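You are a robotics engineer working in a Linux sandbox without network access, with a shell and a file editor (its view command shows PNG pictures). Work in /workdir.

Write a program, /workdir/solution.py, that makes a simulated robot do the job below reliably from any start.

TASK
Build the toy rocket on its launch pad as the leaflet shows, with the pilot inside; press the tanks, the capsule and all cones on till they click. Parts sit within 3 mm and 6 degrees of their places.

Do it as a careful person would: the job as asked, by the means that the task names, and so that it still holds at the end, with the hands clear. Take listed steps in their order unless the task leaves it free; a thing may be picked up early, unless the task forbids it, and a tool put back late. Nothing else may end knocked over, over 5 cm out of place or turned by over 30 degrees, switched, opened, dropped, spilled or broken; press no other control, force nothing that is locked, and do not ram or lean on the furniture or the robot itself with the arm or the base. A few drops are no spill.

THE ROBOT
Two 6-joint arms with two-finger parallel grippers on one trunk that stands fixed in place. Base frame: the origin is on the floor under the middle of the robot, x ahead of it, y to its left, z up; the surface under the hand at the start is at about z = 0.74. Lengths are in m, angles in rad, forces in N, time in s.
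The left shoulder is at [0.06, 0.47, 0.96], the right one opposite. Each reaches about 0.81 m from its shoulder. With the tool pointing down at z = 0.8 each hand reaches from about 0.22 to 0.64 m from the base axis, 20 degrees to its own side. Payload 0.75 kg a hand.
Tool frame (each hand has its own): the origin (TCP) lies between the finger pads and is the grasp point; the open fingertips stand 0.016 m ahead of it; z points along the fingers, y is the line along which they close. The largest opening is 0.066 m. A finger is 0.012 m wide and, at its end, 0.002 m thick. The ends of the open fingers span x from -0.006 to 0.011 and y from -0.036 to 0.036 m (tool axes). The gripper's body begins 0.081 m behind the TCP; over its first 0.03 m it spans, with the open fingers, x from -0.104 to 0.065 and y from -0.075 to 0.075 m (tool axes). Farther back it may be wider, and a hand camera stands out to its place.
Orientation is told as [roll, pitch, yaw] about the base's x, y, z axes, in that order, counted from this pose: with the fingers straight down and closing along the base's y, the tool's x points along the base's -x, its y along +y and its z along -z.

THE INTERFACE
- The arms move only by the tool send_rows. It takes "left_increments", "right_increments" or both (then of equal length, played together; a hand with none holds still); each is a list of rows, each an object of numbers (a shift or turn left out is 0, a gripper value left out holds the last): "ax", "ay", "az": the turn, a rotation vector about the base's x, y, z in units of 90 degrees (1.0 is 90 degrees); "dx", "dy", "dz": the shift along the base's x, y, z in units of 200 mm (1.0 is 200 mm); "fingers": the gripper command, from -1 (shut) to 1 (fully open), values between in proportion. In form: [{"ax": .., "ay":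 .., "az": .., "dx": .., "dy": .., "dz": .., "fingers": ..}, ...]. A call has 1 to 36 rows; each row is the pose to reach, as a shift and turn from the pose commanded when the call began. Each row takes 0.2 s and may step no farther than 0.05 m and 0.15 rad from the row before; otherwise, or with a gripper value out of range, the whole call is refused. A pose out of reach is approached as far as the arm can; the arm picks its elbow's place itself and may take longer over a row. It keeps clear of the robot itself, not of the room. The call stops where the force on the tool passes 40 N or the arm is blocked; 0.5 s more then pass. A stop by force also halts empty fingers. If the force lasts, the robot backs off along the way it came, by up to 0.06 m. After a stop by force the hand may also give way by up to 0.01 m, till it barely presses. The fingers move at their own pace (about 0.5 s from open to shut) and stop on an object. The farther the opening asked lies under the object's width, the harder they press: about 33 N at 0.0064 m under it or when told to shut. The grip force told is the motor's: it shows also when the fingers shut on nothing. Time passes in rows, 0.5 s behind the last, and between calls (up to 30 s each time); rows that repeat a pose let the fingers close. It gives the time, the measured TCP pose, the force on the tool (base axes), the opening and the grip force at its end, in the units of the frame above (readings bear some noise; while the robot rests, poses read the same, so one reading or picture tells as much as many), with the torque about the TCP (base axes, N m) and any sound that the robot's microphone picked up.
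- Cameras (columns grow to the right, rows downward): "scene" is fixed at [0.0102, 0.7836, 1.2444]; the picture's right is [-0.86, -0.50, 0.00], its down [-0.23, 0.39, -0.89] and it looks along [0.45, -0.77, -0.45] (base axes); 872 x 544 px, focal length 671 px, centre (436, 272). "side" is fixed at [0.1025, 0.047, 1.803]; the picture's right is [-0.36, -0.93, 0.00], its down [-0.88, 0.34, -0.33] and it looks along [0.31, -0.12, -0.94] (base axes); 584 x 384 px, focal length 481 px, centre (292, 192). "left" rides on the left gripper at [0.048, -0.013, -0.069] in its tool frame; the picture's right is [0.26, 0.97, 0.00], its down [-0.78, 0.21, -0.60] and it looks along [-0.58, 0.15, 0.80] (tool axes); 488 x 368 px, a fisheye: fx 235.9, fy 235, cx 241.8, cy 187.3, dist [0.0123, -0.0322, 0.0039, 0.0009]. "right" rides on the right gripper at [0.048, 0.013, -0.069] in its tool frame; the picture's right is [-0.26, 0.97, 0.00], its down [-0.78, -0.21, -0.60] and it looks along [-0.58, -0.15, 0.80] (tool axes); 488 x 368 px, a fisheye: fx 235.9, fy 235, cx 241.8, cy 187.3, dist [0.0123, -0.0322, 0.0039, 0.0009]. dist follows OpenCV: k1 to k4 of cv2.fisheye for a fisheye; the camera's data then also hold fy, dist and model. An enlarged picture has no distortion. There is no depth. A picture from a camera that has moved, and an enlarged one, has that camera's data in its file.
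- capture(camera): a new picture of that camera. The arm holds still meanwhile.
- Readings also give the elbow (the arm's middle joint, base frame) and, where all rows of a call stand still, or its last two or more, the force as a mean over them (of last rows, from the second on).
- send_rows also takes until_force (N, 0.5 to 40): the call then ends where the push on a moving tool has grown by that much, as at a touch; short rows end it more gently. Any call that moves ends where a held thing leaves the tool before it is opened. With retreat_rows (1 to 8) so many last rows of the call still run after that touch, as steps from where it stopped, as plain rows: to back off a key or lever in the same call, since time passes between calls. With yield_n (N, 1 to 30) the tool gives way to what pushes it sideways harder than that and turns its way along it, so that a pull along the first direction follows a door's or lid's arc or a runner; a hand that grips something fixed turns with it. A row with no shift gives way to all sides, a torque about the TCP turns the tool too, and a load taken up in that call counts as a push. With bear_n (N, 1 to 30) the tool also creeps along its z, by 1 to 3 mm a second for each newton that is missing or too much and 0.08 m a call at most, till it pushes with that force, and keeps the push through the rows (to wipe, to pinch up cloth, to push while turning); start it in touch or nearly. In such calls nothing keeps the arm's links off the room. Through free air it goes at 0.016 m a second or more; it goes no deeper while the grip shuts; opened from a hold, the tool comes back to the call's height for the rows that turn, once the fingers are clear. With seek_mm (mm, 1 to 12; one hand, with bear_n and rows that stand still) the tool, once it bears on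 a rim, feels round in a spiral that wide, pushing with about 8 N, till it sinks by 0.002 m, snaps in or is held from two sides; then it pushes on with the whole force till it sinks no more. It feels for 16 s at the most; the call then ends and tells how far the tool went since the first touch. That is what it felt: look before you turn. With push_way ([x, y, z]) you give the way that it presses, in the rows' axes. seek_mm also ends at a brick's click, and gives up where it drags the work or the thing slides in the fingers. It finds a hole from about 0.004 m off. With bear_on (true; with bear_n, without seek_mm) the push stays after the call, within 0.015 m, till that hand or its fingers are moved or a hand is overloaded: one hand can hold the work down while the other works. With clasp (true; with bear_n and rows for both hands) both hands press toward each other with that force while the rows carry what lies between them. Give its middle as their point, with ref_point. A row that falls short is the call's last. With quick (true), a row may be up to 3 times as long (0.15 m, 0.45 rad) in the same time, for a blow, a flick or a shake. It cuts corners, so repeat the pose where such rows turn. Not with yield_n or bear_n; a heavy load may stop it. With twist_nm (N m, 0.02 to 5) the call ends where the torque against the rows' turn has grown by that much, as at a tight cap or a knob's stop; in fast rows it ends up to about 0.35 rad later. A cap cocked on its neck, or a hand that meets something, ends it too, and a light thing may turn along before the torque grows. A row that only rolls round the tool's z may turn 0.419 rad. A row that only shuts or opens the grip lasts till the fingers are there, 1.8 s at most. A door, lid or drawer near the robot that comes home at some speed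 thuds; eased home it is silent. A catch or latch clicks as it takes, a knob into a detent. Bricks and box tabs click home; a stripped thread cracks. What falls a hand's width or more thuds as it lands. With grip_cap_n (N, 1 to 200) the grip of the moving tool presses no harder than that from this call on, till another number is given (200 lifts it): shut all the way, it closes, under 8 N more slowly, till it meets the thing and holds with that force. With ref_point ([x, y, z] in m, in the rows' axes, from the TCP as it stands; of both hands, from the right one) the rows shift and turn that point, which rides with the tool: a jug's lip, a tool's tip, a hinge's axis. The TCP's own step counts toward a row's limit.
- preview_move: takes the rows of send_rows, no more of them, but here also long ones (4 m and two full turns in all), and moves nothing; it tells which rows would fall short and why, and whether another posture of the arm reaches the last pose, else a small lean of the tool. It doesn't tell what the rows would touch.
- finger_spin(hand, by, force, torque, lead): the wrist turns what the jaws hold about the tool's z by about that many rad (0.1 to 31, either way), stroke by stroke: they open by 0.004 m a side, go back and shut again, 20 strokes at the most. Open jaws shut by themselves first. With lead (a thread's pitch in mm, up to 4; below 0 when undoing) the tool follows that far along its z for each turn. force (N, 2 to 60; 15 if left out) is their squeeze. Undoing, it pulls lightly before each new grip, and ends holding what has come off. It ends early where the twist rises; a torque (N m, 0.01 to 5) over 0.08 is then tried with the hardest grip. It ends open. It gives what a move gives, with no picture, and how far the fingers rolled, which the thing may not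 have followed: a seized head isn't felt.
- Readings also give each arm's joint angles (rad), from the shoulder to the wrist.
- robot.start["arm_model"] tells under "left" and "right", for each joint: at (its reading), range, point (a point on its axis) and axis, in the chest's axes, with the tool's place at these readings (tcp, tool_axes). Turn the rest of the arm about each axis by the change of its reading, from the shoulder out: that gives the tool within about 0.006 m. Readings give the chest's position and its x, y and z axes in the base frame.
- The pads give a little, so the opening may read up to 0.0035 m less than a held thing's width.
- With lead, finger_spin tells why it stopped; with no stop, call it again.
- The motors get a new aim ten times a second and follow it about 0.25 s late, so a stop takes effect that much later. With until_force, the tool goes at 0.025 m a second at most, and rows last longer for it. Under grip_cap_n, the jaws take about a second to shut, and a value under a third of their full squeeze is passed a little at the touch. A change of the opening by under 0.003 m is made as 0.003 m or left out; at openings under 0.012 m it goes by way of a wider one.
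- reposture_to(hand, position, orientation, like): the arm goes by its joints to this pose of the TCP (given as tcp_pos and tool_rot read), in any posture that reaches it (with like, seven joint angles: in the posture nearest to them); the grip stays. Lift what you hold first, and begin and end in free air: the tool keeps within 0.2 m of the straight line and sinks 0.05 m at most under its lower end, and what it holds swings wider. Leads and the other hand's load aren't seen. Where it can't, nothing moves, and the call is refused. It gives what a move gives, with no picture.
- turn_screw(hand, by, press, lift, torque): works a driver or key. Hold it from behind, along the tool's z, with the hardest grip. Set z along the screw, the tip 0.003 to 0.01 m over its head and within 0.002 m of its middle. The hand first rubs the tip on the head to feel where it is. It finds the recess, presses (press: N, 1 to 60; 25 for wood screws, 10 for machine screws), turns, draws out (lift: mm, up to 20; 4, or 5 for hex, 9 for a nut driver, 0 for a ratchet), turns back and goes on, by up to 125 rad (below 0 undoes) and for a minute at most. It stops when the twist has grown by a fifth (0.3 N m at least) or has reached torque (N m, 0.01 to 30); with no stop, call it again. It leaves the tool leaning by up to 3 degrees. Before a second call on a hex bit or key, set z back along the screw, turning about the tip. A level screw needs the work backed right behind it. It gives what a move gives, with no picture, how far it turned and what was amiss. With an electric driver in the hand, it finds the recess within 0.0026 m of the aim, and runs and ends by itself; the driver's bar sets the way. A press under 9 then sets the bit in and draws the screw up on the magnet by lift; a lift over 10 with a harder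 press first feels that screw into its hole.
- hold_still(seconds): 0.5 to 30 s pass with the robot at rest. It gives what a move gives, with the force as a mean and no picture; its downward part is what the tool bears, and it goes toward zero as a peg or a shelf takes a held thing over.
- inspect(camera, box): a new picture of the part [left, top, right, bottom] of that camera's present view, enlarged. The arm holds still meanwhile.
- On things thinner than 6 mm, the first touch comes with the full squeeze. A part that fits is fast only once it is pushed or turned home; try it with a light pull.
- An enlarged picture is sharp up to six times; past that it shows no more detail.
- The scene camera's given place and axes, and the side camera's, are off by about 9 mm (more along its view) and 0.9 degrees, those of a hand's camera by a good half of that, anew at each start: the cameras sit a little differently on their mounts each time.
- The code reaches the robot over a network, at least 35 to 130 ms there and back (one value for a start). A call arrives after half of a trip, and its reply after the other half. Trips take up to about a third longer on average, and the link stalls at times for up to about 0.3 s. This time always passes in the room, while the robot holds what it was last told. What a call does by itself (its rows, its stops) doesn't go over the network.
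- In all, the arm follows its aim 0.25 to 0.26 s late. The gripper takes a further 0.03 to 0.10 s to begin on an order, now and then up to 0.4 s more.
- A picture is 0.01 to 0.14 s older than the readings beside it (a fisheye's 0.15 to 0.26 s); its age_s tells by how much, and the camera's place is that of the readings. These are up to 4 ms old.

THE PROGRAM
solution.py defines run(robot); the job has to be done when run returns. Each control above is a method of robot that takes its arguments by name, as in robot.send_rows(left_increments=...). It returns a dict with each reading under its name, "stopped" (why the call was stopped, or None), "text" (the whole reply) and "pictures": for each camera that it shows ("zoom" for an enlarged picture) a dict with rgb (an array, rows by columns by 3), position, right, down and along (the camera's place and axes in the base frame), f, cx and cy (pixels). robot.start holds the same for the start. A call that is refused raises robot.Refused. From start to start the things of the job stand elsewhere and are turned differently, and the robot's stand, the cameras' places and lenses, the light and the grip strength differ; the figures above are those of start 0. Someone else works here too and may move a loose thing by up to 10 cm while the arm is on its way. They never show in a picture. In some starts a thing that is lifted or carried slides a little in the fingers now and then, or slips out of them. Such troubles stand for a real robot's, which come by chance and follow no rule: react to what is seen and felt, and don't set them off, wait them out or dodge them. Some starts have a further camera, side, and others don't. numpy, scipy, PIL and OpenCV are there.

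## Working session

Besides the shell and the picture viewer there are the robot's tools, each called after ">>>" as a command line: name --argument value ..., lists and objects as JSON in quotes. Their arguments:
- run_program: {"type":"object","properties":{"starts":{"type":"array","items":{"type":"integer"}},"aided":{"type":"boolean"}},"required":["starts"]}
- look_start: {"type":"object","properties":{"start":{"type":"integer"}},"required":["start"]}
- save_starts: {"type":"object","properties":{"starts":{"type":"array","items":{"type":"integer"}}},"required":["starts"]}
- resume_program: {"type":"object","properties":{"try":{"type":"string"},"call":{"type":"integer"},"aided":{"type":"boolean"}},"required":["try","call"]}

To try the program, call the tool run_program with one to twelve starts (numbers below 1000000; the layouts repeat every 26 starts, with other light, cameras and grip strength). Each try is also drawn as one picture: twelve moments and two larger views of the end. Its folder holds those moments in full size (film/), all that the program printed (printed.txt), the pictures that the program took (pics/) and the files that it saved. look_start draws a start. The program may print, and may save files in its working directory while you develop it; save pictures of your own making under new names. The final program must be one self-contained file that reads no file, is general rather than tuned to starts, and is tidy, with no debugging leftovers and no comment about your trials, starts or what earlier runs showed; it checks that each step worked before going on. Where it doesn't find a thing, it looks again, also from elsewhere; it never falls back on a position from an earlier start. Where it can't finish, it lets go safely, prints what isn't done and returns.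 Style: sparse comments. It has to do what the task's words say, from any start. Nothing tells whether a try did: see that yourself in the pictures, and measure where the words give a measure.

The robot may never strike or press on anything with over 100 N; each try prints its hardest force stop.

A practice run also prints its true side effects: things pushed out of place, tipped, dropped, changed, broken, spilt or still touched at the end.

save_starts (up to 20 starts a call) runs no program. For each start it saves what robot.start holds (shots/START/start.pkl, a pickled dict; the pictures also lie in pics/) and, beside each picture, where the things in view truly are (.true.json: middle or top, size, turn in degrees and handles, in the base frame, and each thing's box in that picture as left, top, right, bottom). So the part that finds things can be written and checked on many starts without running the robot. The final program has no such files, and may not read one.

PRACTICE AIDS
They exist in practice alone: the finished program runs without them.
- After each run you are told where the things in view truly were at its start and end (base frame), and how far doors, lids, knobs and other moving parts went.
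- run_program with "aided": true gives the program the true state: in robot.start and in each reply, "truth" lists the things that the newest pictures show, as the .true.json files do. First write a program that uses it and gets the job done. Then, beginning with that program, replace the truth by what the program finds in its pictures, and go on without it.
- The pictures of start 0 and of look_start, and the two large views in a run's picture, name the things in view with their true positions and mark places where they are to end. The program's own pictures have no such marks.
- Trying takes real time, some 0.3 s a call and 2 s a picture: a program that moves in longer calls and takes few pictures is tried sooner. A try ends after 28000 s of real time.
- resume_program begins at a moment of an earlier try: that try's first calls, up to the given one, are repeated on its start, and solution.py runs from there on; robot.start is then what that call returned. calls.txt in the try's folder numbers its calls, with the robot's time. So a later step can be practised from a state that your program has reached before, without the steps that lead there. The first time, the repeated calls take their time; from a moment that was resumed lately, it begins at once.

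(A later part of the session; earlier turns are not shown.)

```bash
cd /workdir && cat src/e_arm.py src/g_plan.py
```

```text
# ---------------------------------------------------------------- the arms

TABLE = 0.74
OPEN = 0.066
FLAW_SIZE = np.r_[[0.04] * 6, [0.006] * 3, [0.007] * 3, [0.01] * 7]
STIFFNESS = np.array([250, 255, 250, 35, 100, 8])
FINGERTIP = np.array([0.003, 0.0, 0.012])
USUAL_FLAWS = np.r_[np.zeros(12), 0.0, 0.02, 0.01, -0.015, -0.008, 0.0, 0.005]


class Trouble(Exception):
    """A step did not go as planned and may be tried again."""


def about_z(a):
    c, s = np.cos(a), np.sin(a)
    return np.array([[c, -s, 0], [s, c, 0], [0, 0, 1]])


def about_y(a):
    c, s = np.cos(a), np.sin(a)
    return np.array([[c, 0, s], [0, 1, 0], [-s, 0, c]])


def pointing(p, tilt, yaw):
    """The tool at p, its fingers swung out from straight down by tilt, toward yaw."""
    return pose(about_z(yaw) @ about_y(np.pi - tilt), p)


class Chain:
    """The nominal kinematics of an arm: shoulder, elbow and a spherical wrist."""

    def __init__(self, start, side):
        model = start["arm_model"][side]
        point = np.array(model["point"])
        self.shoulder = point[1] + np.round(start["chest position"], 2)
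        upper = point[3] - point[1]
        self.upper, self.fore, self.hand = norm(upper), norm(point[5] - point[3]), norm(model["tcp"] - point[5])
        self.crook = np.arctan2(upper @ np.cross(model["axis"][1], UP), upper[2]) - model["at"][1]
        self.limits = np.delete(model["range"], 2, 0)
        self.stretch = 0.98 * (self.upper + self.fore)

    def forward(self, q):
        base = about_z(q[0])
        fore = base @ about_y(q[1] + q[2])
        R = fore @ about_z(q[3]) @ about_y(q[4]) @ about_z(q[5])
        elbow = self.shoulder + self.upper * (base @ about_y(q[1] + self.crook))[:, 2]
        return pose(R, elbow + self.fore * fore[:, 2] + self.hand * R[:, 2])

    def inverse(self, T):
        """The joints for pose T; a wrist out of reach is drawn in toward the shoulder."""
        w = T[:3, 3] - self.hand * T[:3, 2] - self.shoulder
        out = min(np.hypot(w[0], w[1]), np.sqrt(max(self.stretch ** 2 - w[2] ** 2, 0.01)))
        d, pitch = np.hypot(out, w[2]), np.arctan2(out, w[2])
        a, b = (np.arccos(np.clip((u * u + d * d - v * v) / (2 * u * d), -1, 1))
                for u, v in ((self.upper, self.fore), (self.fore, self.upper)))
        M = (about_z(heading(w)) @ about_y(pitch + b)).T @ T[:3, :3]
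        return np.array([heading(w), pitch - a - self.crook, a + b + self.crook, np.arctan2(M[1, 2], M[0, 2]),
                         np.arccos(np.clip(M[2, 2], -1, 1)), np.arctan2(M[2, 1], -M[2, 0])])

    def axes(self, q):
        """The joints' axes and a point on each."""
        base = about_z(q[0])
        fore = base @ about_y(q[1] + q[2])
        roll = fore @ about_z(q[3])
        elbow = self.shoulder + self.upper * (base @ about_y(q[1] + self.crook))[:, 2]
        wrist = elbow + self.fore * fore[:, 2]
        return (np.array([UP, base[:, 1], base[:, 1], fore[:, 2], roll[:, 1], (roll @ about_y(q[4]))[:, 2]]),
                np.array([self.shoulder, self.shoulder, elbow, wrist, wrist, wrist]))

    def bent(self, q, flaws):
        """How far the true joints lie from their readings: offsets and sag under gravity."""
        axes = self.axes(q)[0]
        x, y, _ = axes[5]
        hand = axes @ [-y, x, 0]
        upper, fore, k = np.sin(q[1] + self.crook), np.sin(q[1] + q[2]), flaws[12:]
        return flaws[:6] + [0, k[0] * upper + k[1] * fore + k[2] * hand[1], k[3] * fore + k[4] * hand[2],
                            k[5] * hand[3], k[6] * hand[4], 0]


class Arm:
    """One arm with its camera. Poses are true ones, as far as the calibration (flaws, tip) knows."""

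    def __init__(self, robot, side):
        self.robot, self.side, self.sign = robot, side, 1 if side == "left" else -1
        self.chain = Chain(robot.start, side)
        self.flaws, self.tip, self.gain = USUAL_FLAWS.copy(), np.zeros(3), 1.0
        self.snaps, self.adrift = 0, True
        self.read(robot.start)
        self.aim, self.lag = self.q, np.array([-0.0055, -0.007, -0.004, -0.003, -0.002, -0.006])
        self.settled, self.last_lag = np.zeros(6), self.lag
        self.lens = View(robot.start["pictures"][side])
        self.mount = inv(self.chain.forward(self.q)) @ self.lens.told
        self.seen_tip = apply(inv(self.mount), FINGERTIP)

    def read(self, reply):
        R = Rotation.from_euler("xyz", reply[self.side + "_tool_rot"]).as_matrix() @ about_y(np.pi)
        self.q = self.chain.inverse(pose(R, reply[self.side + "_tcp_pos"]))
        self.width = reply[self.side + "_width"]
        self.force = np.array(reply[self.side + "_ft_force"])

    def call(self, control, **arguments):
        """Sends one call and listens for parts that snap home or pop off again."""
        try:
            reply = getattr(self.robot, control)(**arguments)
        except self.robot.Refused as refusal:
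            raise Trouble(f"{control} was refused: {refusal}")
        heard = " ".join(line for line in reply["text"].splitlines() if line.startswith("heard"))
        self.snaps += heard.count("snap") - heard.count("pop")
        return reply

    def tool(self, q=None):
        q = self.q if q is None else q
        return self.chain.forward(q + self.chain.bent(q, self.flaws)) @ pose(None, self.tip)

    def camera(self, q, flaws=None):
        flaws = self.flaws if flaws is None else flaws
        return self.chain.forward(q + self.chain.bent(q, flaws)) @ nudged(self.mount, flaws[6:12])

    def tip_offset(self, flaws):
        return apply(nudged(self.mount, flaws[6:12]), self.seen_tip) - FINGERTIP

    def joints(self, T):
        true = self.chain.inverse(T @ pose(None, -self.tip))
        return true - self.chain.bent(true - self.chain.bent(true, self.flaws), self.flaws)

    def play(self, qs, width=None):
        """Commands these joint readings one after the other, in as many rows as it takes."""
        steps = [self.aim]
        for q in qs:
            last = steps[-1]
            d = gap(self.chain.forward(q), self.chain.forward(last))
            n = int(max(norm(d[:3]) / 0.04, norm(d[3:]) / 0.13, np.abs(q - last).max() / 0.2)) + 1
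            steps += [last + (q - last) * (i + 1) / n for i in range(n)]
        for first in range(1, len(steps), 36):
            origin, part = self.chain.forward(self.aim), steps[first:first + 36]
            moves = [gap(self.chain.forward(q), origin) / np.repeat([0.2, np.pi / 2], 3) for q in part]
            rows = [dict(zip(("dx", "dy", "dz", "ax", "ay", "az"), map(float, m))) for m in moves]
            if width is not None:
                rows[0]["fingers"] = float(np.clip(2 * width / OPEN - 1, -1, 1))
            reply = self.call("send_rows", **{self.side + "_increments": rows})
            self.read(reply)
            self.aim = part[-1]
            self.adrift |= "out of reach" in reply["text"]
            if reply["stopped"] or norm(gap(self.chain.forward(self.aim), self.chain.forward(self.q))[:3]) > 0.09:
                self.aim, self.adrift = self.q, True
                raise Trouble(f"the {self.side} arm {reply['stopped'] or 'does not get there'}")

    def reset(self, q):
        """Goes to q by an absolute command, so that the commanded pose is known again."""
        T = self.chain.forward(q)
        angles = Rotation.from_matrix(T[:3, :3] @ about_y(np.pi)).as_euler("xyz")
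        self.read(self.call("reposture_to", hand=self.side, position=T[:3, 3].tolist(), orientation=angles.tolist()))
        self.aim, self.adrift = q, False

    def route(self, poses):
        """Joints along straight lines through these poses; the wrist turns as its joints would."""
        qs = [self.aim]
        for T in poses:
            a, b = qs[-1], self.joints(T)
            p = self.tool(a)[:3, 3]
            d = gap(self.tool(b), self.tool(a))
            n = int(max(norm(d[:3]) / 0.033, norm(d[3:]) / 0.11, np.abs(b - a).max() / 0.11)) + 1
            for s in np.arange(1, n) / n:
                between = a + s * (b - a)
                q = self.joints(pose(self.tool(between)[:3, :3], p + s * d[:3]))
                qs.append(q if np.abs(q - between).max() < 0.6 else between)
            qs += [b, b]
        return qs[1:]

    def move(self, *poses, width=None):
        self.play(self.route(poses), width)

    def grip(self, width):
        self.play([self.aim], width)

    def run_up(self, q, side=1):
        """A posture above q from which every joint comes down to q against its friction."""
        high = q + [0.014 * side, -0.042, -0.03, 0, 0, 0]
        wrist = self.chain.axes(high)[1][5]
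        R = self.chain.forward(q)[:3, :3]
        d = self.chain.inverse(pose(R, wrist + self.chain.hand * R[:, 2]))[3:] - q[3:]
        down = self.chain.inverse(shifted(self.chain.forward(q), -0.01 * UP))[3:] - q[3:]
        way = np.where(np.abs(down) > 0.002, -np.sign(down), np.where(d < 0, -1, 1))
        return np.r_[high[:3], q[3:] + way * np.maximum(way * d, 0.018)]

    def settle(self, T, via=(), side=1, width=None):
        """Comes down to T in the way that repeats best, allowing for the lag seen before."""
        q = self.joints(T)
        up = self.run_up(q, side) - q
        way = np.r_[side, 1, 1, np.sign(up[3:])]
        again = np.abs(q - self.settled).max() < 0.08
        lag = self.last_lag if again else self.lag
        aim = q + lag * way
        lead = self.route([*via, self.tool(aim + up)])
        self.play(lead + [aim + s * up for s in (0.65, 0.35, 0.12, 0, 0)], width)
        seen = (aim - self.q) * way
        self.lag = self.lag + 0.2 * np.clip(seen - self.lag, -0.006, 0.006)
        self.settled, self.last_lag = q, lag + 0.8 * np.clip(seen - lag, -0.008, 0.008)

    def creep(self, shift, rows=3):
        """Goes on from the commanded pose by a short straight way."""
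        T = self.tool(self.aim)
        self.play([self.joints(shifted(T, shift * min(k / rows, 1))) for k in range(1, rows + 2)])

    def sink(self, shift):
        """Creeps on in short steps and ends early where something holds the hand back."""
        start, steps = self.tool()[:3, 3], int(norm(shift) / 0.007) + 1
        for k in range(1, steps + 1):
            self.creep(shift / steps, 2)
            if (start + shift * k / steps - self.tool()[:3, 3]) @ unit(shift) > 0.004:
                break

    def push(self, q, point, *forces):
        """From the command q, which brings a held part into touch, bears on it at a point with these forces."""
        axes, pivots = self.chain.axes(q)
        aims = [q + np.cross(axes, point - pivots) @ force / STIFFNESS for force in forces]
        self.play([(self.aim + aims[0]) / 2, *aims, aims[-1]])

    def wiggle(self, point, down):
        """Bears lightly on a held part that has caught, and leans it to all sides in turn."""
        touch = self.q + self.lag * [0, 1, 1, 0, 0, 0]
        sides = [5 * np.sin(np.pi * k / 26) ** 0.5 * level(k * np.pi / 6) for k in range(1, 26)]
        self.push(touch, point, *(5 * down + side for side in sides), 5 * down)

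    def look(self, points=None, margin=10):
        """A picture, enlarged on these points if any are given. It carries the camera's pose."""
        picture = None
        if points is not None:
            uv = self.lens.project(apply(inv(self.camera(self.q)), points))
            low, high = np.maximum(uv.min(0) - margin, 0), np.minimum(uv.max(0) + margin, self.lens.size)
            if (high - low).min() > 16 and (high - low).max() < 400:
                box = [int(v) for v in (*low, *high)]
                picture = self.call("inspect", camera=self.side, box=box)["pictures"]["zoom"]
        view = View(picture or self.call("capture", camera=self.side)["pictures"][self.side], self.gain)
        view.q = self.chain.inverse(view.told @ inv(self.mount))
        view.arm, view.width = self, self.width
        return self.placed(view)

    def placed(self, view):
        view.pose = self.camera(view.q)
        view.C = inv(view.pose)
        view.hand = (fingers(view.width), self.tool(view.q))
        return view


class Landmark:
    """The pad at one resting place, with the fits of it that the arms' cameras gave."""

    def __init__(self, T):
        self.T = upright([T[0, 3], T[1, 3], TABLE], heading(T[:3, 0]))
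        self.sightings = []

    def add(self, view, found):
        R = np.kron(np.eye(2), view.C[:3, :3])
        doubt = 4 * np.linalg.inv(R @ found.info @ R.T) + np.diag(np.repeat([0.4 * MM, 0.2 * DEG], 3) ** 2)
        self.sightings.append((view.arm, view.q, view.C @ found.T, np.linalg.cholesky(np.linalg.inv(doubt)).T))

    def misses(self):
        return [norm(gap(arm.camera(q) @ seen, self.T)[:3]) for arm, q, seen, _ in self.sightings]


def calibrate(arms, marks):
    """Fits the arms' flaws and the landmarks' places to all sightings."""
    n = len(USUAL_FLAWS) * len(arms)

    def unpack(x):
        return dict(zip(arms, x[:n].reshape(len(arms), -1))), [upright([a, b, x[n]], c) for a, b, c in
                                                               x[n + 1:].reshape(-1, 3)]

    def misfit(x):
        flaws, places = unpack(x)
        errors = [[(x[n] - TABLE) / (2 * MM)]]
        for arm in arms:
            errors += [(flaws[arm] - USUAL_FLAWS) / FLAW_SIZE, arm.tip_offset(flaws[arm]) / (1.2 * MM)]
        for mark, T in zip(marks, places):
            for arm, q, seen, weight in mark.sightings:
                e = weight @ gap(inv(arm.camera(q, flaws[arm])) @ T, seen)
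                errors.append(e / (1 + e @ e / 40) ** 0.35)
        return np.concatenate(errors)

    x = np.concatenate([arm.flaws for arm in arms] + [[TABLE]] + [[*m.T[:2, 3], heading(m.T[:3, 0])] for m in marks])
    flaws, places = unpack(least_squares(misfit, x, x_scale=0.01, max_nfev=15, ftol=1e-3).x)
    for arm in arms:
        arm.flaws, arm.tip = flaws[arm], arm.tip_offset(flaws[arm])
    for mark, T in zip(marks, places):
        mark.T = T


# ---------------------------------------------------------------- planning

ALL_ROUND = np.arange(24) * 15 * DEG
HOLDER = Shape(slab([(-2, 0), (-2, 20), (9, 20), (9, 0)], 7, GREY), slab([(23, 0), (23, 12), (43, 12), (43, 0)], 8, GREY))


class Kind:
    """How a kind of part is found, held and put on. Lengths are given in mm."""

    def __init__(self, name, side, colour, grip, width, entry, click=False, drop=3, turns=0, ways=ALL_ROUND, stances=1):
        self.name, self.side, self.colour, self.shape = name, side, colour, SHAPES[name]
        self.grip, self.width, self.entry, self.click = np.array(grip) * MM, width * MM, entry * MM, click
        self.drop = drop * MM
        self.opening = min(OPEN, self.width + 0.022)
        self.top = self.shape.corners[:, 2].max()
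        self.round, self.ways = not turns, ways
        self.yaws = np.arange(turns) * 2 * np.pi / turns if turns else ALL_ROUND
        self.stances = [spun(k * 2 * np.pi / max(turns, 1) / stances) for k in range(stances)]

    def grasp(self, tilt, way):
        """The tool's pose in the part's frame."""
        return pointing(self.grip, tilt, way) @ pose(None, -FINGERTIP)


def fan(middles, half):
    return np.array([m + d for m in middles for d in range(-half, half + 1, 15)]) * DEG


KINDS = {kind.name: kind for kind in (
    Kind("pad", None, YELLOW, (0, 0, 47), 16, 0, turns=2, ways=fan((0, 90, 180, 270), 0)),
    Kind("bell", "left", BLACK, (0, 0, 17), 34, 41),
    Kind("tail", "left", WHITE, (0, 0, 24), 52, 21, turns=4, ways=fan((0, 90, 180, 270), 15), stances=3),
    Kind("fin", "right", RED, (17, 0, 43), 4, 40, drop=27, turns=1, ways=fan((180,), 0), stances=12),
    Kind("fuel", "left", ORANGE, (0, 0, 22), 52, 10, True),
    Kind("booster", "right", WHITE, (0, 0, 114), 12, 14),
    Kind("yoke", "right", BLACK, (0, 0, 4), 52, 16, turns=2, ways=fan((0, 180), 30), stances=12),
    Kind("cone", "right", RED, (0, 0, 11), 26, 9, True),
    Kind("oxygen", "left", WHITE, (0, 0, 17), 52, 10, True),
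    Kind("adapter", "left", BLACK, (0, 0, 10.5), 52, 10, True),
    Kind("capsule", "left", BLUE, (0, 0, 13), 38, 10, True),
    Kind("pilot", "left", GREEN, (0, 0, 28), 15, 20, drop=5),
    Kind("nose", "left", RED, (0, 0, 10.5), 38, 19, True))}
TAIL_ON_PAD = Kind("pad", None, YELLOW, (0, 0, 68), 52, 0, turns=2, ways=fan((0, 90, 180, 270), 15))
TAIL_ON_PAD.top = 0.09
KINDS["yoke"].stances = [raised(T, 0.015) for T in KINDS["yoke"].stances]


def seat(z, x=0.0, yaw=0.0):
    return spun(yaw * DEG) @ pose(None, (x * MM, 0, z * MM))


# The leaflet's steps, each with its seats in the pad's frame.
STEPS = [("bell", [seat(16)]), ("tail", [seat(36)]), ("fin", [seat(18, 17, a) for a in (45, 135, 225, 315)]),
         ("fuel", [seat(80)]), ("booster", [seat(16, 41), seat(16, -41)]), ("yoke", [seat(120)]),
         ("cone", [seat(126, 41), seat(126, -41)]), ("oxygen", [seat(126)]), ("adapter", [seat(158)]),
         ("capsule", [seat(178)]), ("pilot", [seat(192)]), ("nose", [seat(204)])]


def disc(radius):
    n = int(round(radius / Survey.STEP))
    return (np.hypot(*np.mgrid[-n:n + 1, -n:n + 1]) <= n + 0.3).astype(np.uint8)


def hand_points(width):
    """Points on the outside of the fingers, the camera and the gripper's body, in the tool's frame."""
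    tips = [(x, side * (width / MM / 2 + y), z) for z in (16, 8, -2, -14, -28, -42, -56) for side in (-1, 1)
            for x in np.linspace(-2 - 0.34 * (16 - z), 9 + 0.2 * (16 - z), 3) for y in (1, min(2 + 0.43 * (16 - z), 25))]
    body = [(x, y, -81) for x in np.linspace(-104, 65, 13) for y in np.linspace(-75, 75, 11)]
    back = [(65, y, z) for y in np.linspace(-75, 75, 11) for z in (-111, -150)]
    camera = [(x, y, -64) for x in (35, 48, 61) for y in (-26, -13, 0, 13, 26)]
    return np.array(tips + body + back + camera) * MM


class Terrain:
    """A height map of the table with these (shape, pose) bodies on it."""

    MARGINS = ((0, 0, 12), (3, 0, 5), (6, 1, 2), (12, 3, 0.7), (21, 6, 0.3))

    def __init__(self, floor, wall, bodies):
        self.height, self.wall = floor.astype(np.float32), wall
        for shape, T in bodies:
            i, j = Survey.index(corners(shape, T))
            box = np.s_[i.min():i.max() + 1, j.min():j.max() + 1]
            eye = T[:3, 3] + 5 * UP
            P = Survey.point(*np.mgrid[box], T[2, 3])
            rays = unit(P.reshape(-1, 3) - eye)
            z = eye[2] + rays[:, 2] * cast([(shape, shifted(T, -eye))], rays)[0]
            self.height[box] = np.maximum(self.height[box], z.reshape(P.shape[:2]))
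        self.grown = [(cv2.dilate(self.height, disc(r * MM)) + up * MM, weight) for r, up, weight in self.MARGINS]

    def crowding(self, P):
        """The cost of having these points so near to things."""
        at = Survey.index(P)
        cost = sum(weight * norm(np.clip((height[at] - P[:, 2]) / 0.005, 0, 1)) for height, weight in self.grown)
        return cost + (max(self.wall + 0.04 - P[:, 1].min(), 0) / 0.005) ** 2

    def highest(self, a, b, radius):
        """The highest point within radius of the line from a to b."""
        band = np.zeros(Survey.SIZE, np.uint8)
        ends = [tuple(int(k) for k in Survey.index(p)[::-1]) for p in (a, b)]
        cv2.line(band, *ends, 1, int(2 * radius / Survey.STEP))
        return float(self.height[band > 0].max())


def strain(arm, T):
    """The cost of a tool pose near full stretch, a straight wrist or a joint's end."""
    chain, q = arm.chain, arm.joints(T)
    spare = np.minimum(q - chain.limits[:, 0], chain.limits[:, 1] - q).min()
    excess = [(norm(T[:3, 3] - chain.hand * T[:3, 2] - chain.shoulder) - 0.54) / 0.015,
              (35 * DEG - q[4]) / (7 * DEG), (0.15 - spare) / 0.04]
    return norm(np.maximum(excess, 0)) ** 2 + 0.25 * (q[3] ** 2 + q[5] ** 2)


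def effort(arm, T, rise, terrain, points):
    """The cost of working at the tool pose T and from rise above it."""
    return max(strain(arm, T), strain(arm, shifted(T, rise * UP))) + terrain.crowding(apply(T, points))


def best_seat(arm, kind, place, hold, terrain):
    """The cost and the best turn of a part about its seat, when it lies at hold in the tool's frame."""
    points = hand_points(min(kind.opening, kind.width + 0.012))
    return min((effort(arm, place @ spun(yaw) @ inv(hold), kind.entry + 0.02, terrain, points), yaw) for yaw in kind.yaws)


def best_grasp(arm, kind, T, place, terrain):
    """The cost and the best grasp for taking the part at T to its place."""
    points, options = hand_points(kind.opening), []
    for tilt in np.arange(0, 51, 7) * DEG:
        putting = None
        for way in kind.ways:
            G = kind.grasp(tilt, way)
            if putting is None or not kind.round:
                putting = best_seat(arm, kind, place, inv(G), terrain)[0]
            cost = effort(arm, T @ G, 0.05, terrain, points) + 1.5 * putting + ((tilt - 20 * DEG) / (15 * DEG)) ** 2
            options.append((cost, G))
    return min(options, key=lambda o: o[0])
```

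```bash
cd /workdir && cat src/h_job.py
```

```text
# ---------------------------------------------------------------- the job

STATION = np.array([0.39, -0.02])
BENCH_HEIGHT, STAND_HEIGHT, TABLE_LENGTH = 0.125, 0.14, 1.02
TABLE_VIEWS = ((-0.10, 0.10, 0.95, 15, -20), (-0.14, 0.32, 0.99, 5, 0), (-0.02, 0.38, 0.98, 15, -65),
               (-0.06, 0.22, 0.98, 10, 45))


class Part:
    def __init__(self, kind, T):
        self.kind, self.shape, self.T = kind, kind.shape, T
        self.arm = self.hold = self.gripped = self.bound = self.seat = None
        self.snaps, self.lost = 0, False

    def clicked(self):
        return self.arm.snaps > self.snaps

    def middle(self):
        return apply(self.T, self.shape.middle)

    def doubt(self, shift, tilt):
        return spread(self.T, shift, tilt, 0.01 if self.kind.round else tilt)


class Job:
    def __init__(self, robot):
        self.arms = {side: Arm(robot, side) for side in ("left", "right")}
        self.floor, self.wall = np.full(Survey.SIZE, TABLE), -np.inf
        self.pad, self.origin, self.free = None, None, None
        self.loose, self.fixtures, self.built, self.marks = [], [], [], []

    # ---- the scene

    def rocket(self):
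        return Shape(Placed(SHAPES["pad"], np.eye(4)), *(Placed(kind.shape, T) for kind, T in self.built))

    def bodies(self, without=None):
        parts = [(p.shape, p.T) for p in self.loose if p is not without and p.hold is None]
        return parts + ([] if self.pad is None or without is self.pad else [(self.rocket(), self.pad.T)])

    def terrain(self, without=None):
        return Terrain(self.floor, self.wall, self.bodies(without) + self.fixtures)

    def neighbours(self, part):
        return [(s, T) for s, T in self.bodies(part) if norm(T[:2, 3] - part.T[:2, 3]) < 0.13]

    def over(self, arm, goal, part=None):
        """Two poses that lead the hand and what it holds over everything to above the goal."""
        here = arm.tool()
        hang = 0.02
        if part is not None and part.hold is not None:
            hang = max(hang, *(T[2, 3] - corners(part.shape, T @ part.hold)[:, 2].min() for T in (here, goal)))
        z = self.terrain().highest(here[:3, 3], goal[:3, 3], 0.11) + hang + 0.04
        return [shifted(T, max(z - T[2, 3], 0.0) * UP) for T in (here, goal)]

    def park(self, arm):
        home = pointing([0.3, 0.33 * arm.sign, 1.03], 10 * DEG, 0)
        if norm(gap(home, arm.tool())[:3]) > 0.05:
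            arm.move(*self.over(arm, home), home, width=OPEN)
        if arm.adrift:
            arm.reset(arm.joints(home))

    def use(self, side):
        """The arm of this side, with the other one out of its way."""
        self.park(self.arms["left" if side == "right" else "right"])
        return self.arms[side]

    # ---- finding things

    def tour(self, arm, middle):
        """Pictures of this arm's half of the table, and enlarged ones of the pad where it shows."""
        views, zooms = [], []
        for x, y, z, tilt, yaw in TABLE_VIEWS:
            T = pointing([middle[0] + x, middle[1] + y * arm.sign, z], tilt * DEG, yaw * DEG * arm.sign)
            arm.move(*self.over(arm, T), width=OPEN)
            self.glance(arm, views, zooms)
        return views, zooms

    def glance(self, arm, views, zooms):
        views.append(arm.look())
        guess = spot_pad(views[-1])
        if guess is not None and not self.built:
            zooms.append((arm.look(corners(SHAPES["pad"], guess), 15), guess))
        return guess

    def explore(self):
        """Looks over the table with both hands and calibrates the arms on the pad."""
        views, zooms = {}, []
        for arm in self.arms.values():
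            arm.reset(arm.joints(pointing([0.3, 0.33 * arm.sign, 1.03], 10 * DEG, 0)))
        for arm in self.arms.values():
            views[arm], guess = [], None
            for x, y in ((0.36, 0.14), (0.42, 0.05), (0.3, 0.05)):
                arm.move(pointing([x, y * arm.sign, 1.02], 8 * DEG, -10 * DEG * arm.sign), width=OPEN)
                arm.gain = arm.gain * balance(arm.look())
                guess = self.glance(arm, views[arm], zooms)
                if guess is not None:
                    break
            if guess is None:
                raise Trouble("the launch pad is not in sight")
            more = self.tour(arm, guess[:3, 3])
            views[arm] += more[0]
            zooms += more[1]
            self.park(arm)
            find_fingers(arm, views[arm])
        self.sight_pad(zooms)
        for arm in views:
            views[arm] = [arm.placed(view) for view in views[arm]]
        self.map_floor(Survey(sum(views.values(), [])))
        for arm in views:
            self.search(arm, Survey(views[arm]))

    def sight_pad(self, zooms):
        fits = [(view, turned_pad(view.arm.placed(view), guess)) for view, guess in zooms]
        fits = [(view, ways) for view, ways in fits if max(f.score for f in ways) > 0.55 and ways[0].count > 120]
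        if len({view.arm for view, _ in fits}) < 2:
            raise Trouble("the launch pad does not show clearly")

        def like(ways, T):
            return max(ways, key=lambda f: abs(f.T[:3, 0] @ T[:3, 0]))

        T = max((f.T for f in max(fits, key=lambda v: v[1][0].score * v[1][0].count)[1]),
                key=lambda T: sum(like(ways, T).score for _, ways in fits))
        mark = Landmark(T)
        for view, ways in fits:
            found = like(ways, T)
            if found.T[:3, 0] @ T[:3, 0] < 0:
                found.T = found.T @ spun(np.pi)
            mark.add(view, found)
        self.marks = [mark]
        calibrate(list(self.arms.values()), self.marks)
        if np.mean(np.array(mark.misses()) < 0.004) < 0.6:
            raise Trouble("the views of the launch pad do not agree")
        self.pad = Part(KINDS["pad"], mark.T)
        self.origin = mark.T[:3, 3]

    def map_floor(self, survey):
        """Marks the boards, their pegs, the leaflet and the furniture, and where the table is bare."""
        wood, grey = (survey.tinted(colour, TABLE + 0.005) for colour in (WOOD, WHITE))
        boards = cv2.morphologyEx((wood > 0.5).astype(np.uint8), cv2.MORPH_OPEN, disc(0.006))
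        boards = cv2.morphologyEx(boards, cv2.MORPH_CLOSE, disc(0.024)) > 0
        X, Y, _ = np.moveaxis(Survey.grid(0.0), -1, 0)
        x, y = X - self.origin[0], Y - self.origin[1]
        notch = find_notch(grey, (np.abs(x - 0.12) < 0.15) & (np.abs(y - 0.43) < 0.12))
        bench = BENCH_HEIGHT * ((X > notch[0] - 0.006) & (Y > notch[1] - 0.003))
        leaflet = np.clip(2 * (x - 0.115), 0, 0.26) * (np.abs(y) < 0.25)
        pegs = boards * (0.006 + 0.006 * (grey > 0.75))
        self.floor = TABLE + np.maximum.reduce([pegs, leaflet, bench, STAND_HEIGHT * (X < 0.17)])
        self.wall = notch[1] - TABLE_LENGTH
        self.free = (self.floor <= TABLE) & ((grey > 0.4) | (np.hypot(x, y) < 0.1))

    def wanted(self, kind):
        """How many parts of this kind are not on the rocket yet."""
        return len(dict(STEPS)[kind.name]) - sum(k is kind for k, _ in self.built)

    def search(self, arm, survey):
        """Finds the parts of this arm's side that are not known, and shares the likely spots out among them."""
        grid = Survey.grid(0.0)
        x, y, _ = np.moveaxis(grid - self.origin, -1, 0)
        region = (np.abs(x + 0.04) < 0.25) & (np.abs(y * arm.sign - 0.29) < 0.27) & (self.floor < TABLE + 0.1)
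        self.loose = [p for p in self.loose if not (p.lost and p.kind.side == arm.side)]
        for part, radius in [(self.pad, 0.075)] + [(p, 0.02) for p in self.loose]:
            region &= np.linalg.norm((grid - part.middle())[..., :2], axis=-1) > radius
        kinds = [k for k in KINDS.values() if k.side == arm.side
                 for _ in range(self.wanted(k) - sum(p.kind is k for p in self.loose))]
        hits = []
        for kind in dict.fromkeys(kinds):
            for T in survey.find(kind.shape, kind.colour, kind.stances, region, kinds.count(kind) + 3):
                part = Part(kind, T)
                fits = [fit(view, kind.shape, T, part.doubt(0.005, 0.12), (), (5, 4, 3)) for view in survey.views]
                hits.append((sum(f.score * f.count for f in fits) / (sum(f.count for f in fits) + 10), part))
        spots = []
        for score, part in sorted(hits, key=lambda h: -h[0]):
            spot = next((s for at, s in spots if norm((at - part.middle())[:2]) < 0.025), None)
            if spot is None:
                spots.append((part.middle(), spot := {}))
            spot.setdefault(part.kind, (score, part))
        table = np.array([[spot.get(kind, [0])[0] for _, spot in spots] for kind in kinds]).reshape(len(kinds), -1)
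        views = [(view, view.C, [view.hand]) for view in survey.views]
        for i, j in zip(*linear_sum_assignment(-table ** 2)):
            if table[i, j] > 0.45:
                part = spots[j][1][kinds[i]][1]
                part.T = max((Fit(part.shape, part.T, views, part.T, part.doubt(0.005, tilt), (5, 4, 3))
                              for tilt in (0.005, 0.12)), key=lambda f: f.score - 0.03 * (lean(f.T) > 2 * DEG)).T
                self.loose.append(part)
        self.fixtures = self.fixtures or [(HOLDER, p.T) for p in self.loose if p.kind.name == "fin"]

    def look_again(self, arm):
        self.search(arm, Survey(self.tour(arm, self.origin)[0]))

    def sight(self, arm, part, reach):
        """Looks closely at a part that rests within reach of its known place."""
        shape = self.rocket() if part is self.pad else part.shape
        around = corners(shape, part.T)
        view = arm.look(np.vstack([around + d for d in np.r_[np.eye(3), -np.eye(3)] * reach]))
        others = self.neighbours(part)
        still = spread(part.T, reach / 2, 0.01, 0.01 if part.kind.round else 5 * reach)
        found = locate(view, shape, part.T, reach, still, others)
        if found.score < 0.7:
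            turns = ([0.3 * level(a) for a in np.arange(6) * np.pi / 3] if part.kind.round
                     else [a * UP for a in (-0.35, -0.17, 0.17, 0.35)])
            guesses = [part.T] + [turned(part.T, turn, shape.middle) for turn in turns if reach > 0.005]
            other = max((locate(view, shape, T, reach, part.doubt(reach, 0.15), others, 1) for T in guesses),
                        key=lambda f: f.score)
            found = other if other.score > found.score + 0.04 else found
        print(f"     sight {part.kind.name} {found.score:.2f} {(gap(found.T, part.T)*U6).round(1)}")  # dbg
        if found.score < (0.45 if reach > 0.005 else 0.33):
            part.lost = True
            raise Trouble(f"the {part.kind.name} is not where it was")
        part.T = found.T

    # ---- taking

    def take(self, arm, part, plan):
        """Grips a part. plan() gives the grasp for the part's present pose."""
        kind, grasp = part.kind, plan()
        rise = max(kind.top - kind.grip[2], 0.012) + 0.025
        for attempt in range(4):
            above = raised(part.T, rise) @ grasp
            far = norm(gap(above, arm.tool()) * [1, 1, 0, 0.05, 0.05, 0.05]) > 0.02
            arm.settle(above, self.over(arm, above) if far else (), width=kind.opening)
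            self.sight(arm, part, 0.008 if attempt else 0.02)
            grasp = grasp if attempt else plan()
            miss = gap(raised(part.T, rise) @ grasp, arm.tool())
            if norm(miss[:3]) < 0.005 and norm(miss[3:]) < 5 * DEG:
                break
        for attempt in range(4):
            arm.settle(part.T @ grasp)
            self.sight(arm, part, 0.004)
            miss = inv(part.T @ grasp) @ arm.tool()
            if np.abs(apply(miss, FINGERTIP) - FINGERTIP).max() < 0.0018:
                break
        hold = inv(arm.tool()) @ part.T
        arm.grip(0.0)
        if abs(arm.width + 0.0015 - kind.width) > 0.005:
            arm.grip(kind.opening)
            raise Trouble(f"the fingers did not close on the {kind.name}")
        part.hold = part.gripped = shifted(hold, [0, -apply(hold, kind.grip)[1], 0])
        part.arm, part.snaps = arm, arm.snaps

    def let_go(self, arm, part):
        """Eases off, opens the fingers and draws them up."""
        arm.play([arm.q + 0.5 * arm.lag])
        arm.grip(min(OPEN, part.kind.width + 0.014))
        part.hold = None
        arm.creep((part.kind.top - part.kind.grip[2] + 0.04) * UP)

    # ---- the pad

    def station(self, slots=()):
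        """The bare spot where both arms can work best, with the pegs across the right arm and these slots toward it."""
        room = self.free & (self.terrain(self.pad).height <= TABLE + 0.001)
        room = cv2.erode(room.astype(np.uint8), disc(0.084)) > 0
        room[Survey.index(self.pad.T[:3, 3])] = True
        spots = Survey.grid(TABLE)[room]
        spot = self.pad.T[:3, 3] if self.built else spots[np.linalg.norm(spots[:, :2] - STATION, axis=1).argmin()]
        toward = self.arms["right"].chain.shoulder - spot
        return max((upright(spot, heading(toward) + a) for a in (np.pi / 2, -np.pi / 2)),
                   key=lambda T: sum(toward @ (T @ S)[:3, 0] for S in slots))

    def plan_move(self, way, turn):
        """The arm, grasp and path that take the pad easiest and farthest by this way and turn."""
        pad, terrain, options = self.pad, self.terrain(self.pad), []
        points = hand_points(pad.kind.opening)
        for arm in self.arms.values():
            grasps = [pad.kind.grasp(tilt * DEG, w) for tilt in range(10, 55, 8) for w in pad.kind.ways]
            firsts = [effort(arm, pad.T @ grasp, 0.04, terrain, points) for grasp in grasps]
            for k in np.argsort(firsts)[:24]:
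                for s, t in itertools.product((1, 0.5) if norm(way) > 0.04 else (1,), (1, 0.5, 0.25, 0)):
                    if t == 0 and norm(way) < 0.04:
                        continue
                    path = [shifted(pad.T, f * s * way) @ spun(f * t * turn) for f in np.arange(1, 7) / 6]
                    cost = max(effort(arm, T @ grasps[k], 0.04, terrain, points) for T in path[1::2])
                    left = 60 * (1 - s) * norm(way) + 3 * (1 - t) * abs(turn) + 3 * (s * t < 1)
                    options.append((firsts[k] + cost + left, arm, grasps[k], path))
        print(f"     move {min(o[0] for o in options):.1f} {way.round(3)} {turn/DEG:.0f}")  # dbg
        return min(options, key=lambda o: o[0])[1:]

    def move_pad(self, goal, period):
        """Brings the pad to a pose, by as many grips of its post or of the tail as that takes."""
        pad = self.pad
        pad.kind = TAIL_ON_PAD if self.built else KINDS["pad"]
        for _ in range(8):
            way = (goal[:3, 3] - pad.T[:3, 3]) * [1, 1, 0]
            turn = wrap(heading(goal[:3, 0]) - heading(pad.T[:3, 0]), period)
            if norm(way) < 0.015 and abs(turn) < 8 * DEG:
                return
            arm, grasp, path = self.plan_move(way, turn)
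            self.take(self.use(arm.side), pad, lambda: grasp)
            lift = self.terrain(pad).highest(pad.T[:3, 3], path[-1][:3, 3], 0.075) - TABLE + 0.035
            lift = 0.006 if self.built else min(lift, 0.07)
            carried = [shifted(T, lift * UP) @ inv(pad.hold) for T in (pad.T, *path)]
            arm.move(*carried, shifted(carried[-1], -(lift + 0.004) * UP))
            pad.T = arm.tool() @ pad.hold
            pad.T = upright([*pad.T[:2, 3], path[-1][2, 3]], heading(pad.T[:3, 0]))
            self.let_go(arm, pad)
            self.sight(arm, pad, 0.02)
        raise Trouble("the launch pad does not get to its place")

    # ---- putting on

    def around(self, part, place):
        """Points that span a part on its seat and what lies under it."""
        return apply(self.pad.T @ place, np.vstack([part.shape.corners, np.array(square(35, -25)) * MM]))

    def compare(self, arm, part, place, reach=0.0):
        """Fits the held part and the rocket in one picture; gives the part's pose in the frame of its seat."""
        rocket, pad = self.rocket(), self.pad
        part.T = arm.tool() @ part.hold
        view = arm.look(np.vstack([corners(part.shape, part.T), self.around(part, place)]), 15)
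        for reaches in ((24, 12, 6, 3), (6, 3)):
            behind = [(rocket, pad.T)]
            held = fit(view, part.shape, arm.tool() @ part.gripped, part.doubt(0.002, 0.02), behind, (6, 3), part.T)
            if reaches[0] > 6:
                slid = locate(view, part.shape, part.T, 0.008, part.doubt(0.006, 0.15), behind)
                if slid.score > held.score + 0.03:
                    held, part.gripped = slid, inv(arm.tool()) @ slid.T
            part.T = held.T
            if reach:
                base = locate(view, rocket, pad.T, reach, pad.doubt(reach, 0.02), [(part.shape, part.T)])
            else:
                base = fit(view, rocket, pad.T, pad.doubt(0.003, 0.015), [(part.shape, part.T)], reaches)
            pad.T, reach = base.T, 0.0
        print(f"       {held.score:.2f} {base.score:.2f} {(gap(inv(pad.T @ place) @ part.T, np.eye(4))*U6).round(1)} {arm.force}")  # dbg
        if held.score < 0.35 or base.score < 0.35:
            pad.lost = base.score < 0.35
            raise Trouble(f"the {part.kind.name} and the rocket do not show as they should")
        part.hold = inv(arm.tool()) @ part.T
        return inv(pad.T @ place) @ part.T

    def line_up(self, arm, part, place, first):
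        """Brings the held part just over its seat, at first by way of a look from above the rocket."""
        kind = part.kind
        aside = 0.008 * unit(place[:3, 3] * [1, 1, 0]) * (kind.name == "booster")
        stages = [raised(shifted(place, aside), kind.entry + 0.016)]
        over_top = self.rocket().corners[:, 2].max() - stages[0][2, 3]
        if first and over_top > 0:
            stages.insert(0, raised(stages[0], over_top + 0.02))
        for k, stage in enumerate(stages):
            goal = self.pad.T @ stage @ inv(part.hold)
            arm.settle(goal, self.over(arm, goal, part) if first and not k else ())
            self.compare(arm, part, place, 0.012)
        for attempt in range(8):
            arm.settle(self.pad.T @ raised(place, kind.entry + 0.005) @ inv(part.hold))
            miss = self.compare(arm, part, place)
            if norm(miss[:2, 3]) < 0.0006 + 0.00015 * attempt and norm(rvec(miss[:3, :3])) < (1 + 0.3 * attempt) * DEG:
                break
        return miss[2, 3]

    def lower(self, arm, part, place, height, goal):
        """Lowers the held part to under the goal height, working it past whatever it catches on."""
        down = -self.pad.T[:3, 2]
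        for attempt in range(3):
            if attempt:
                print("     wiggle")  # dbg
                arm.wiggle(apply(part.T, part.kind.grip), down)
            else:
                arm.sink((height - max(goal - 0.004, -0.001)) * down)
            height = self.compare(arm, part, place)[2, 3]
            if height < goal or part.clicked():
                break
        return height

    def press(self, arm, part):
        """Pushes the held part down ever harder till it clicks."""
        touch, point, down = arm.q + arm.lag, part.T[:3, 3], -self.pad.T[:3, 2]
        for force in (10, 16, 22, 27, 31):
            if part.clicked():
                break
            arm.push(touch, point, force * down)
            print(f"     push {force} {arm.force}")  # dbg
        arm.play([(arm.aim + arm.q) / 2, arm.q, arm.q])

    def put_on(self, arm, part, place):
        kind = part.kind
        part.bound = place = place @ spun(best_seat(arm, kind, self.pad.T @ place, part.hold, self.terrain())[1])
        for attempt in range(3):
            height = self.line_up(arm, part, place, not attempt)
            print("     enter")  # dbg
            height = self.lower(arm, part, place, height, kind.entry - 0.003)
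            if height < kind.entry - 0.003:
                print("     down")  # dbg
                height = self.lower(arm, part, place, height, kind.drop)
            if height < max(kind.drop + 0.002, kind.entry - 0.02):
                break
            arm.creep((kind.entry + 0.03 - height) * UP, 5)
        else:
            raise Trouble(f"the {kind.name} does not go in")
        part.seat = place
        if kind.click:
            self.press(arm, part)
        if kind.click and not part.clicked():
            arm.wiggle(part.T[:3, 3], -self.pad.T[:3, 2])
            self.press(arm, part)
        self.let_go(arm, part)

    def check(self, arm, part):
        """Looks, if need be from several sides, how far above its seat a part that was let go has come to rest."""
        rocket, pad, place = self.rocket(), self.pad, part.seat
        for side in (0, 0.6, -0.6):
            way = heading(pad.T[:3, 3] - arm.chain.shoulder) + side
            top = apply(pad.T @ place, part.kind.top * UP)
            spot = pointing(top - 0.045 * level(way), 30 * DEG, way)
            spot[2, 3] = z = max(top[2], self.terrain().highest(top, spot[:3, 3] - 0.05 * level(way), 0.06)) + 0.04
            arm.move(shifted(arm.tool(), max(z + 0.02 - arm.tool()[2, 3], 0) * UP), spot)
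            view = arm.look(self.around(part, place), 15)
            base = locate(view, rocket, pad.T, 0.008, pad.doubt(0.008, 0.02), [(part.shape, pad.T @ place)])
            if base.score < 0.35:
                continue
            pad.T, T = base.T, base.T @ place
            sliding = spread(T, 0.0003, 0.012, 0.008 if part.kind.round else 0.05)
            sliding[:3, :3] -= 0.999 * np.outer(T[:3, 2], T[:3, 2]) * sliding[0, 0]
            found = max((fit(view, part.shape, raised(T, z), sliding, [(rocket, base.T)], (10, 5, 3))
                         for z in np.arange(0, part.kind.entry + 0.001, 0.004)), key=lambda f: f.score)
            print(f"     check {(gap(inv(T)@found.T,np.eye(4))*U6).round(1)} {base.score:.2f} {found.score:.2f}")  # dbg
            if found.score > 0.35:
                part.T = found.T
                return (inv(T) @ found.T)[2, 3]
        if base.score < 0.35:
            pad.lost = True
            raise Trouble("the rocket is not where it was")
        part.seat, part.lost = None, True
        raise Trouble(f"the {part.kind.name} is not on the rocket")

    def facing(self, place):
        """How squarely a fin's slot faces the right shoulder."""
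        return unit(self.arms["right"].chain.shoulder - self.pad.T[:3, 3]) @ (self.pad.T @ place)[:3, 0]

    def fetch(self, kind, seats):
        """Takes a part of this kind, unless one is in the hand, and puts it on the handiest free seat."""
        seats = [T for T in seats if not any(k is kind and norm((T - S)[:3, 3]) < MM for k, S in self.built)]
        part = self.held()
        if part is None and kind.name == "fin" and max(map(self.facing, seats)) < 0.5:
            self.move_pad(self.station(seats), 2 * np.pi)
        place, arm = max(seats, key=self.facing), self.use(kind.side)

        def plan(part):
            return best_grasp(arm, kind, part.T, self.pad.T @ place, self.terrain(part))

        if part is None:
            if not any(p.kind is kind and not p.lost for p in self.loose):
                self.look_again(arm)
            parts = [p for p in self.loose if p.kind is kind and not p.lost]
            if not parts:
                raise Trouble(f"no {kind.name} is in sight")
            part = min(parts, key=lambda p: plan(p)[0] if norm(gap(p.T, self.pad.T)[:2]) > 0.06 else 0)
            self.take(arm, part, lambda: plan(part)[1])
        self.put_on(arm, part, place)
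        return part

    def add(self, kind, seats):
        part = next((p for p in self.loose if p.seat is not None), None) or self.fetch(kind, seats)
        height, place = self.check(part.arm, part), part.seat
        part.seat = None
        if not (part.clicked() if kind.click else height < 0.004):
            raise Trouble(f"the {kind.name} is not home")
        self.loose.remove(part)
        self.built.append((kind, place))

    # ---- trouble

    def held(self):
        return next((p for p in self.loose if p.hold is not None), None)

    def find_pad(self, arm):
        """Looks for the pad from above, wherever it has got to."""
        rocket, pad = self.rocket(), self.pad
        for x, y in ((-0.12, 0.06), (-0.06, 0.14), (-0.14, -0.02)):
            spot = pointing([pad.T[0, 3] + x, pad.T[1, 3] + y * arm.sign, 1.0], 15 * DEG, -35 * DEG * arm.sign)
            arm.move(*self.over(arm, spot, self.held()))
            guess = spot_pad(arm.look())
            if guess is None:
                continue
            guess = upright(guess[:3, 3], heading(pad.T[:3, 0]))
            view = arm.look(corners(rocket, guess), 25)
            guesses = [guess @ spun(a * DEG) for a in range(-90, 90, 15)]
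            found = max((locate(view, rocket, T, 0.02, spread(T, 0.02, 0.03, 0.15), (), 1) for T in guesses),
                        key=lambda f: f.score)
            print(f"     pad found {found.score:.2f} {(gap(found.T, pad.T)*U6).round()}")  # dbg
            if found.score > 0.45:
                pad.T, pad.lost = found.T, False
                return
        raise Trouble("the launch pad is not in sight")

    def recover(self):
        """Gets the hands clear and finds out what they still hold."""
        part = self.held()
        if self.pad is not None and self.pad.hold is not None:
            self.pad.T, self.pad.lost = self.pad.arm.tool() @ self.pad.hold, True
            self.pad.arm.grip(min(OPEN, self.pad.kind.width + 0.014))
            self.pad.hold = None
        if part is not None and (part.seat is not None or part.kind.click and part.clicked()):
            part.seat = part.bound
            self.let_go(part.arm, part)
        elif part is not None:
            part.arm.grip(0.0)
            if abs(part.arm.width + 0.0015 - part.kind.width) > 0.003:
                part.hold, part.lost = None, True
                part.arm.grip(part.kind.opening)
        for arm in self.arms.values():
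            if arm.tool()[2, 3] < 1.0:
                arm.move(self.over(arm, arm.tool(), self.held())[0])
            if arm.adrift:
                arm.reset(arm.aim)
        if self.pad is not None and self.pad.lost:
            self.find_pad(min(self.arms.values(), key=lambda a: norm(gap(a.tool(), self.pad.T)[:2])))

    def persist(self, step, *arguments):
        """Does a step, and after trouble does it again."""
        for attempt in range(6):
            try:
                if attempt:
                    self.recover()
                return step(*arguments)
            except Trouble as trouble:
                print(f"Trouble: {trouble}.")
                last = trouble
        raise last

    def set_down(self, part):
        """Puts a held part on the nearest bare spot of the table."""
        arm = part.arm
        room = cv2.erode((self.free & (self.terrain().height <= TABLE + 0.001)).astype(np.uint8), disc(0.045)) > 0
        spots = Survey.grid(TABLE)[room]
        spot = spots[np.linalg.norm(spots[:, :2] - [0.33, 0.2 * arm.sign], axis=1).argmin()]
        part.T = upright(spot, heading((arm.tool() @ part.hold)[:3, 0]))
        goal = part.T @ inv(part.hold)
        arm.settle(goal, self.over(arm, goal, part))
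        self.let_go(arm, part)

    def leave(self):
        """Lets go of what is still held and takes both hands away."""
        if self.held() is not None:
            self.set_down(self.held())
        for arm in self.arms.values():
            self.park(arm)


def run(robot):
    job, undone = Job(robot), []
    try:
        job.persist(job.explore)
        job.persist(job.move_pad, job.station(), np.pi)
        for name, seats in STEPS:
            for _ in seats:
                job.persist(job.add, KINDS[name], seats)
    except Trouble as trouble:
        missing = [name for name, _ in STEPS if job.wanted(KINDS[name])]
        undone.append(f"{trouble}; still to go on: {', '.join(missing)}")
    try:
        job.persist(job.leave)
    except Trouble as trouble:
        undone.append(f"the hands may not be clear, as {trouble}")
    print("Not done: " + "; ".join(undone) + "." if undone else "The rocket is built.")
```

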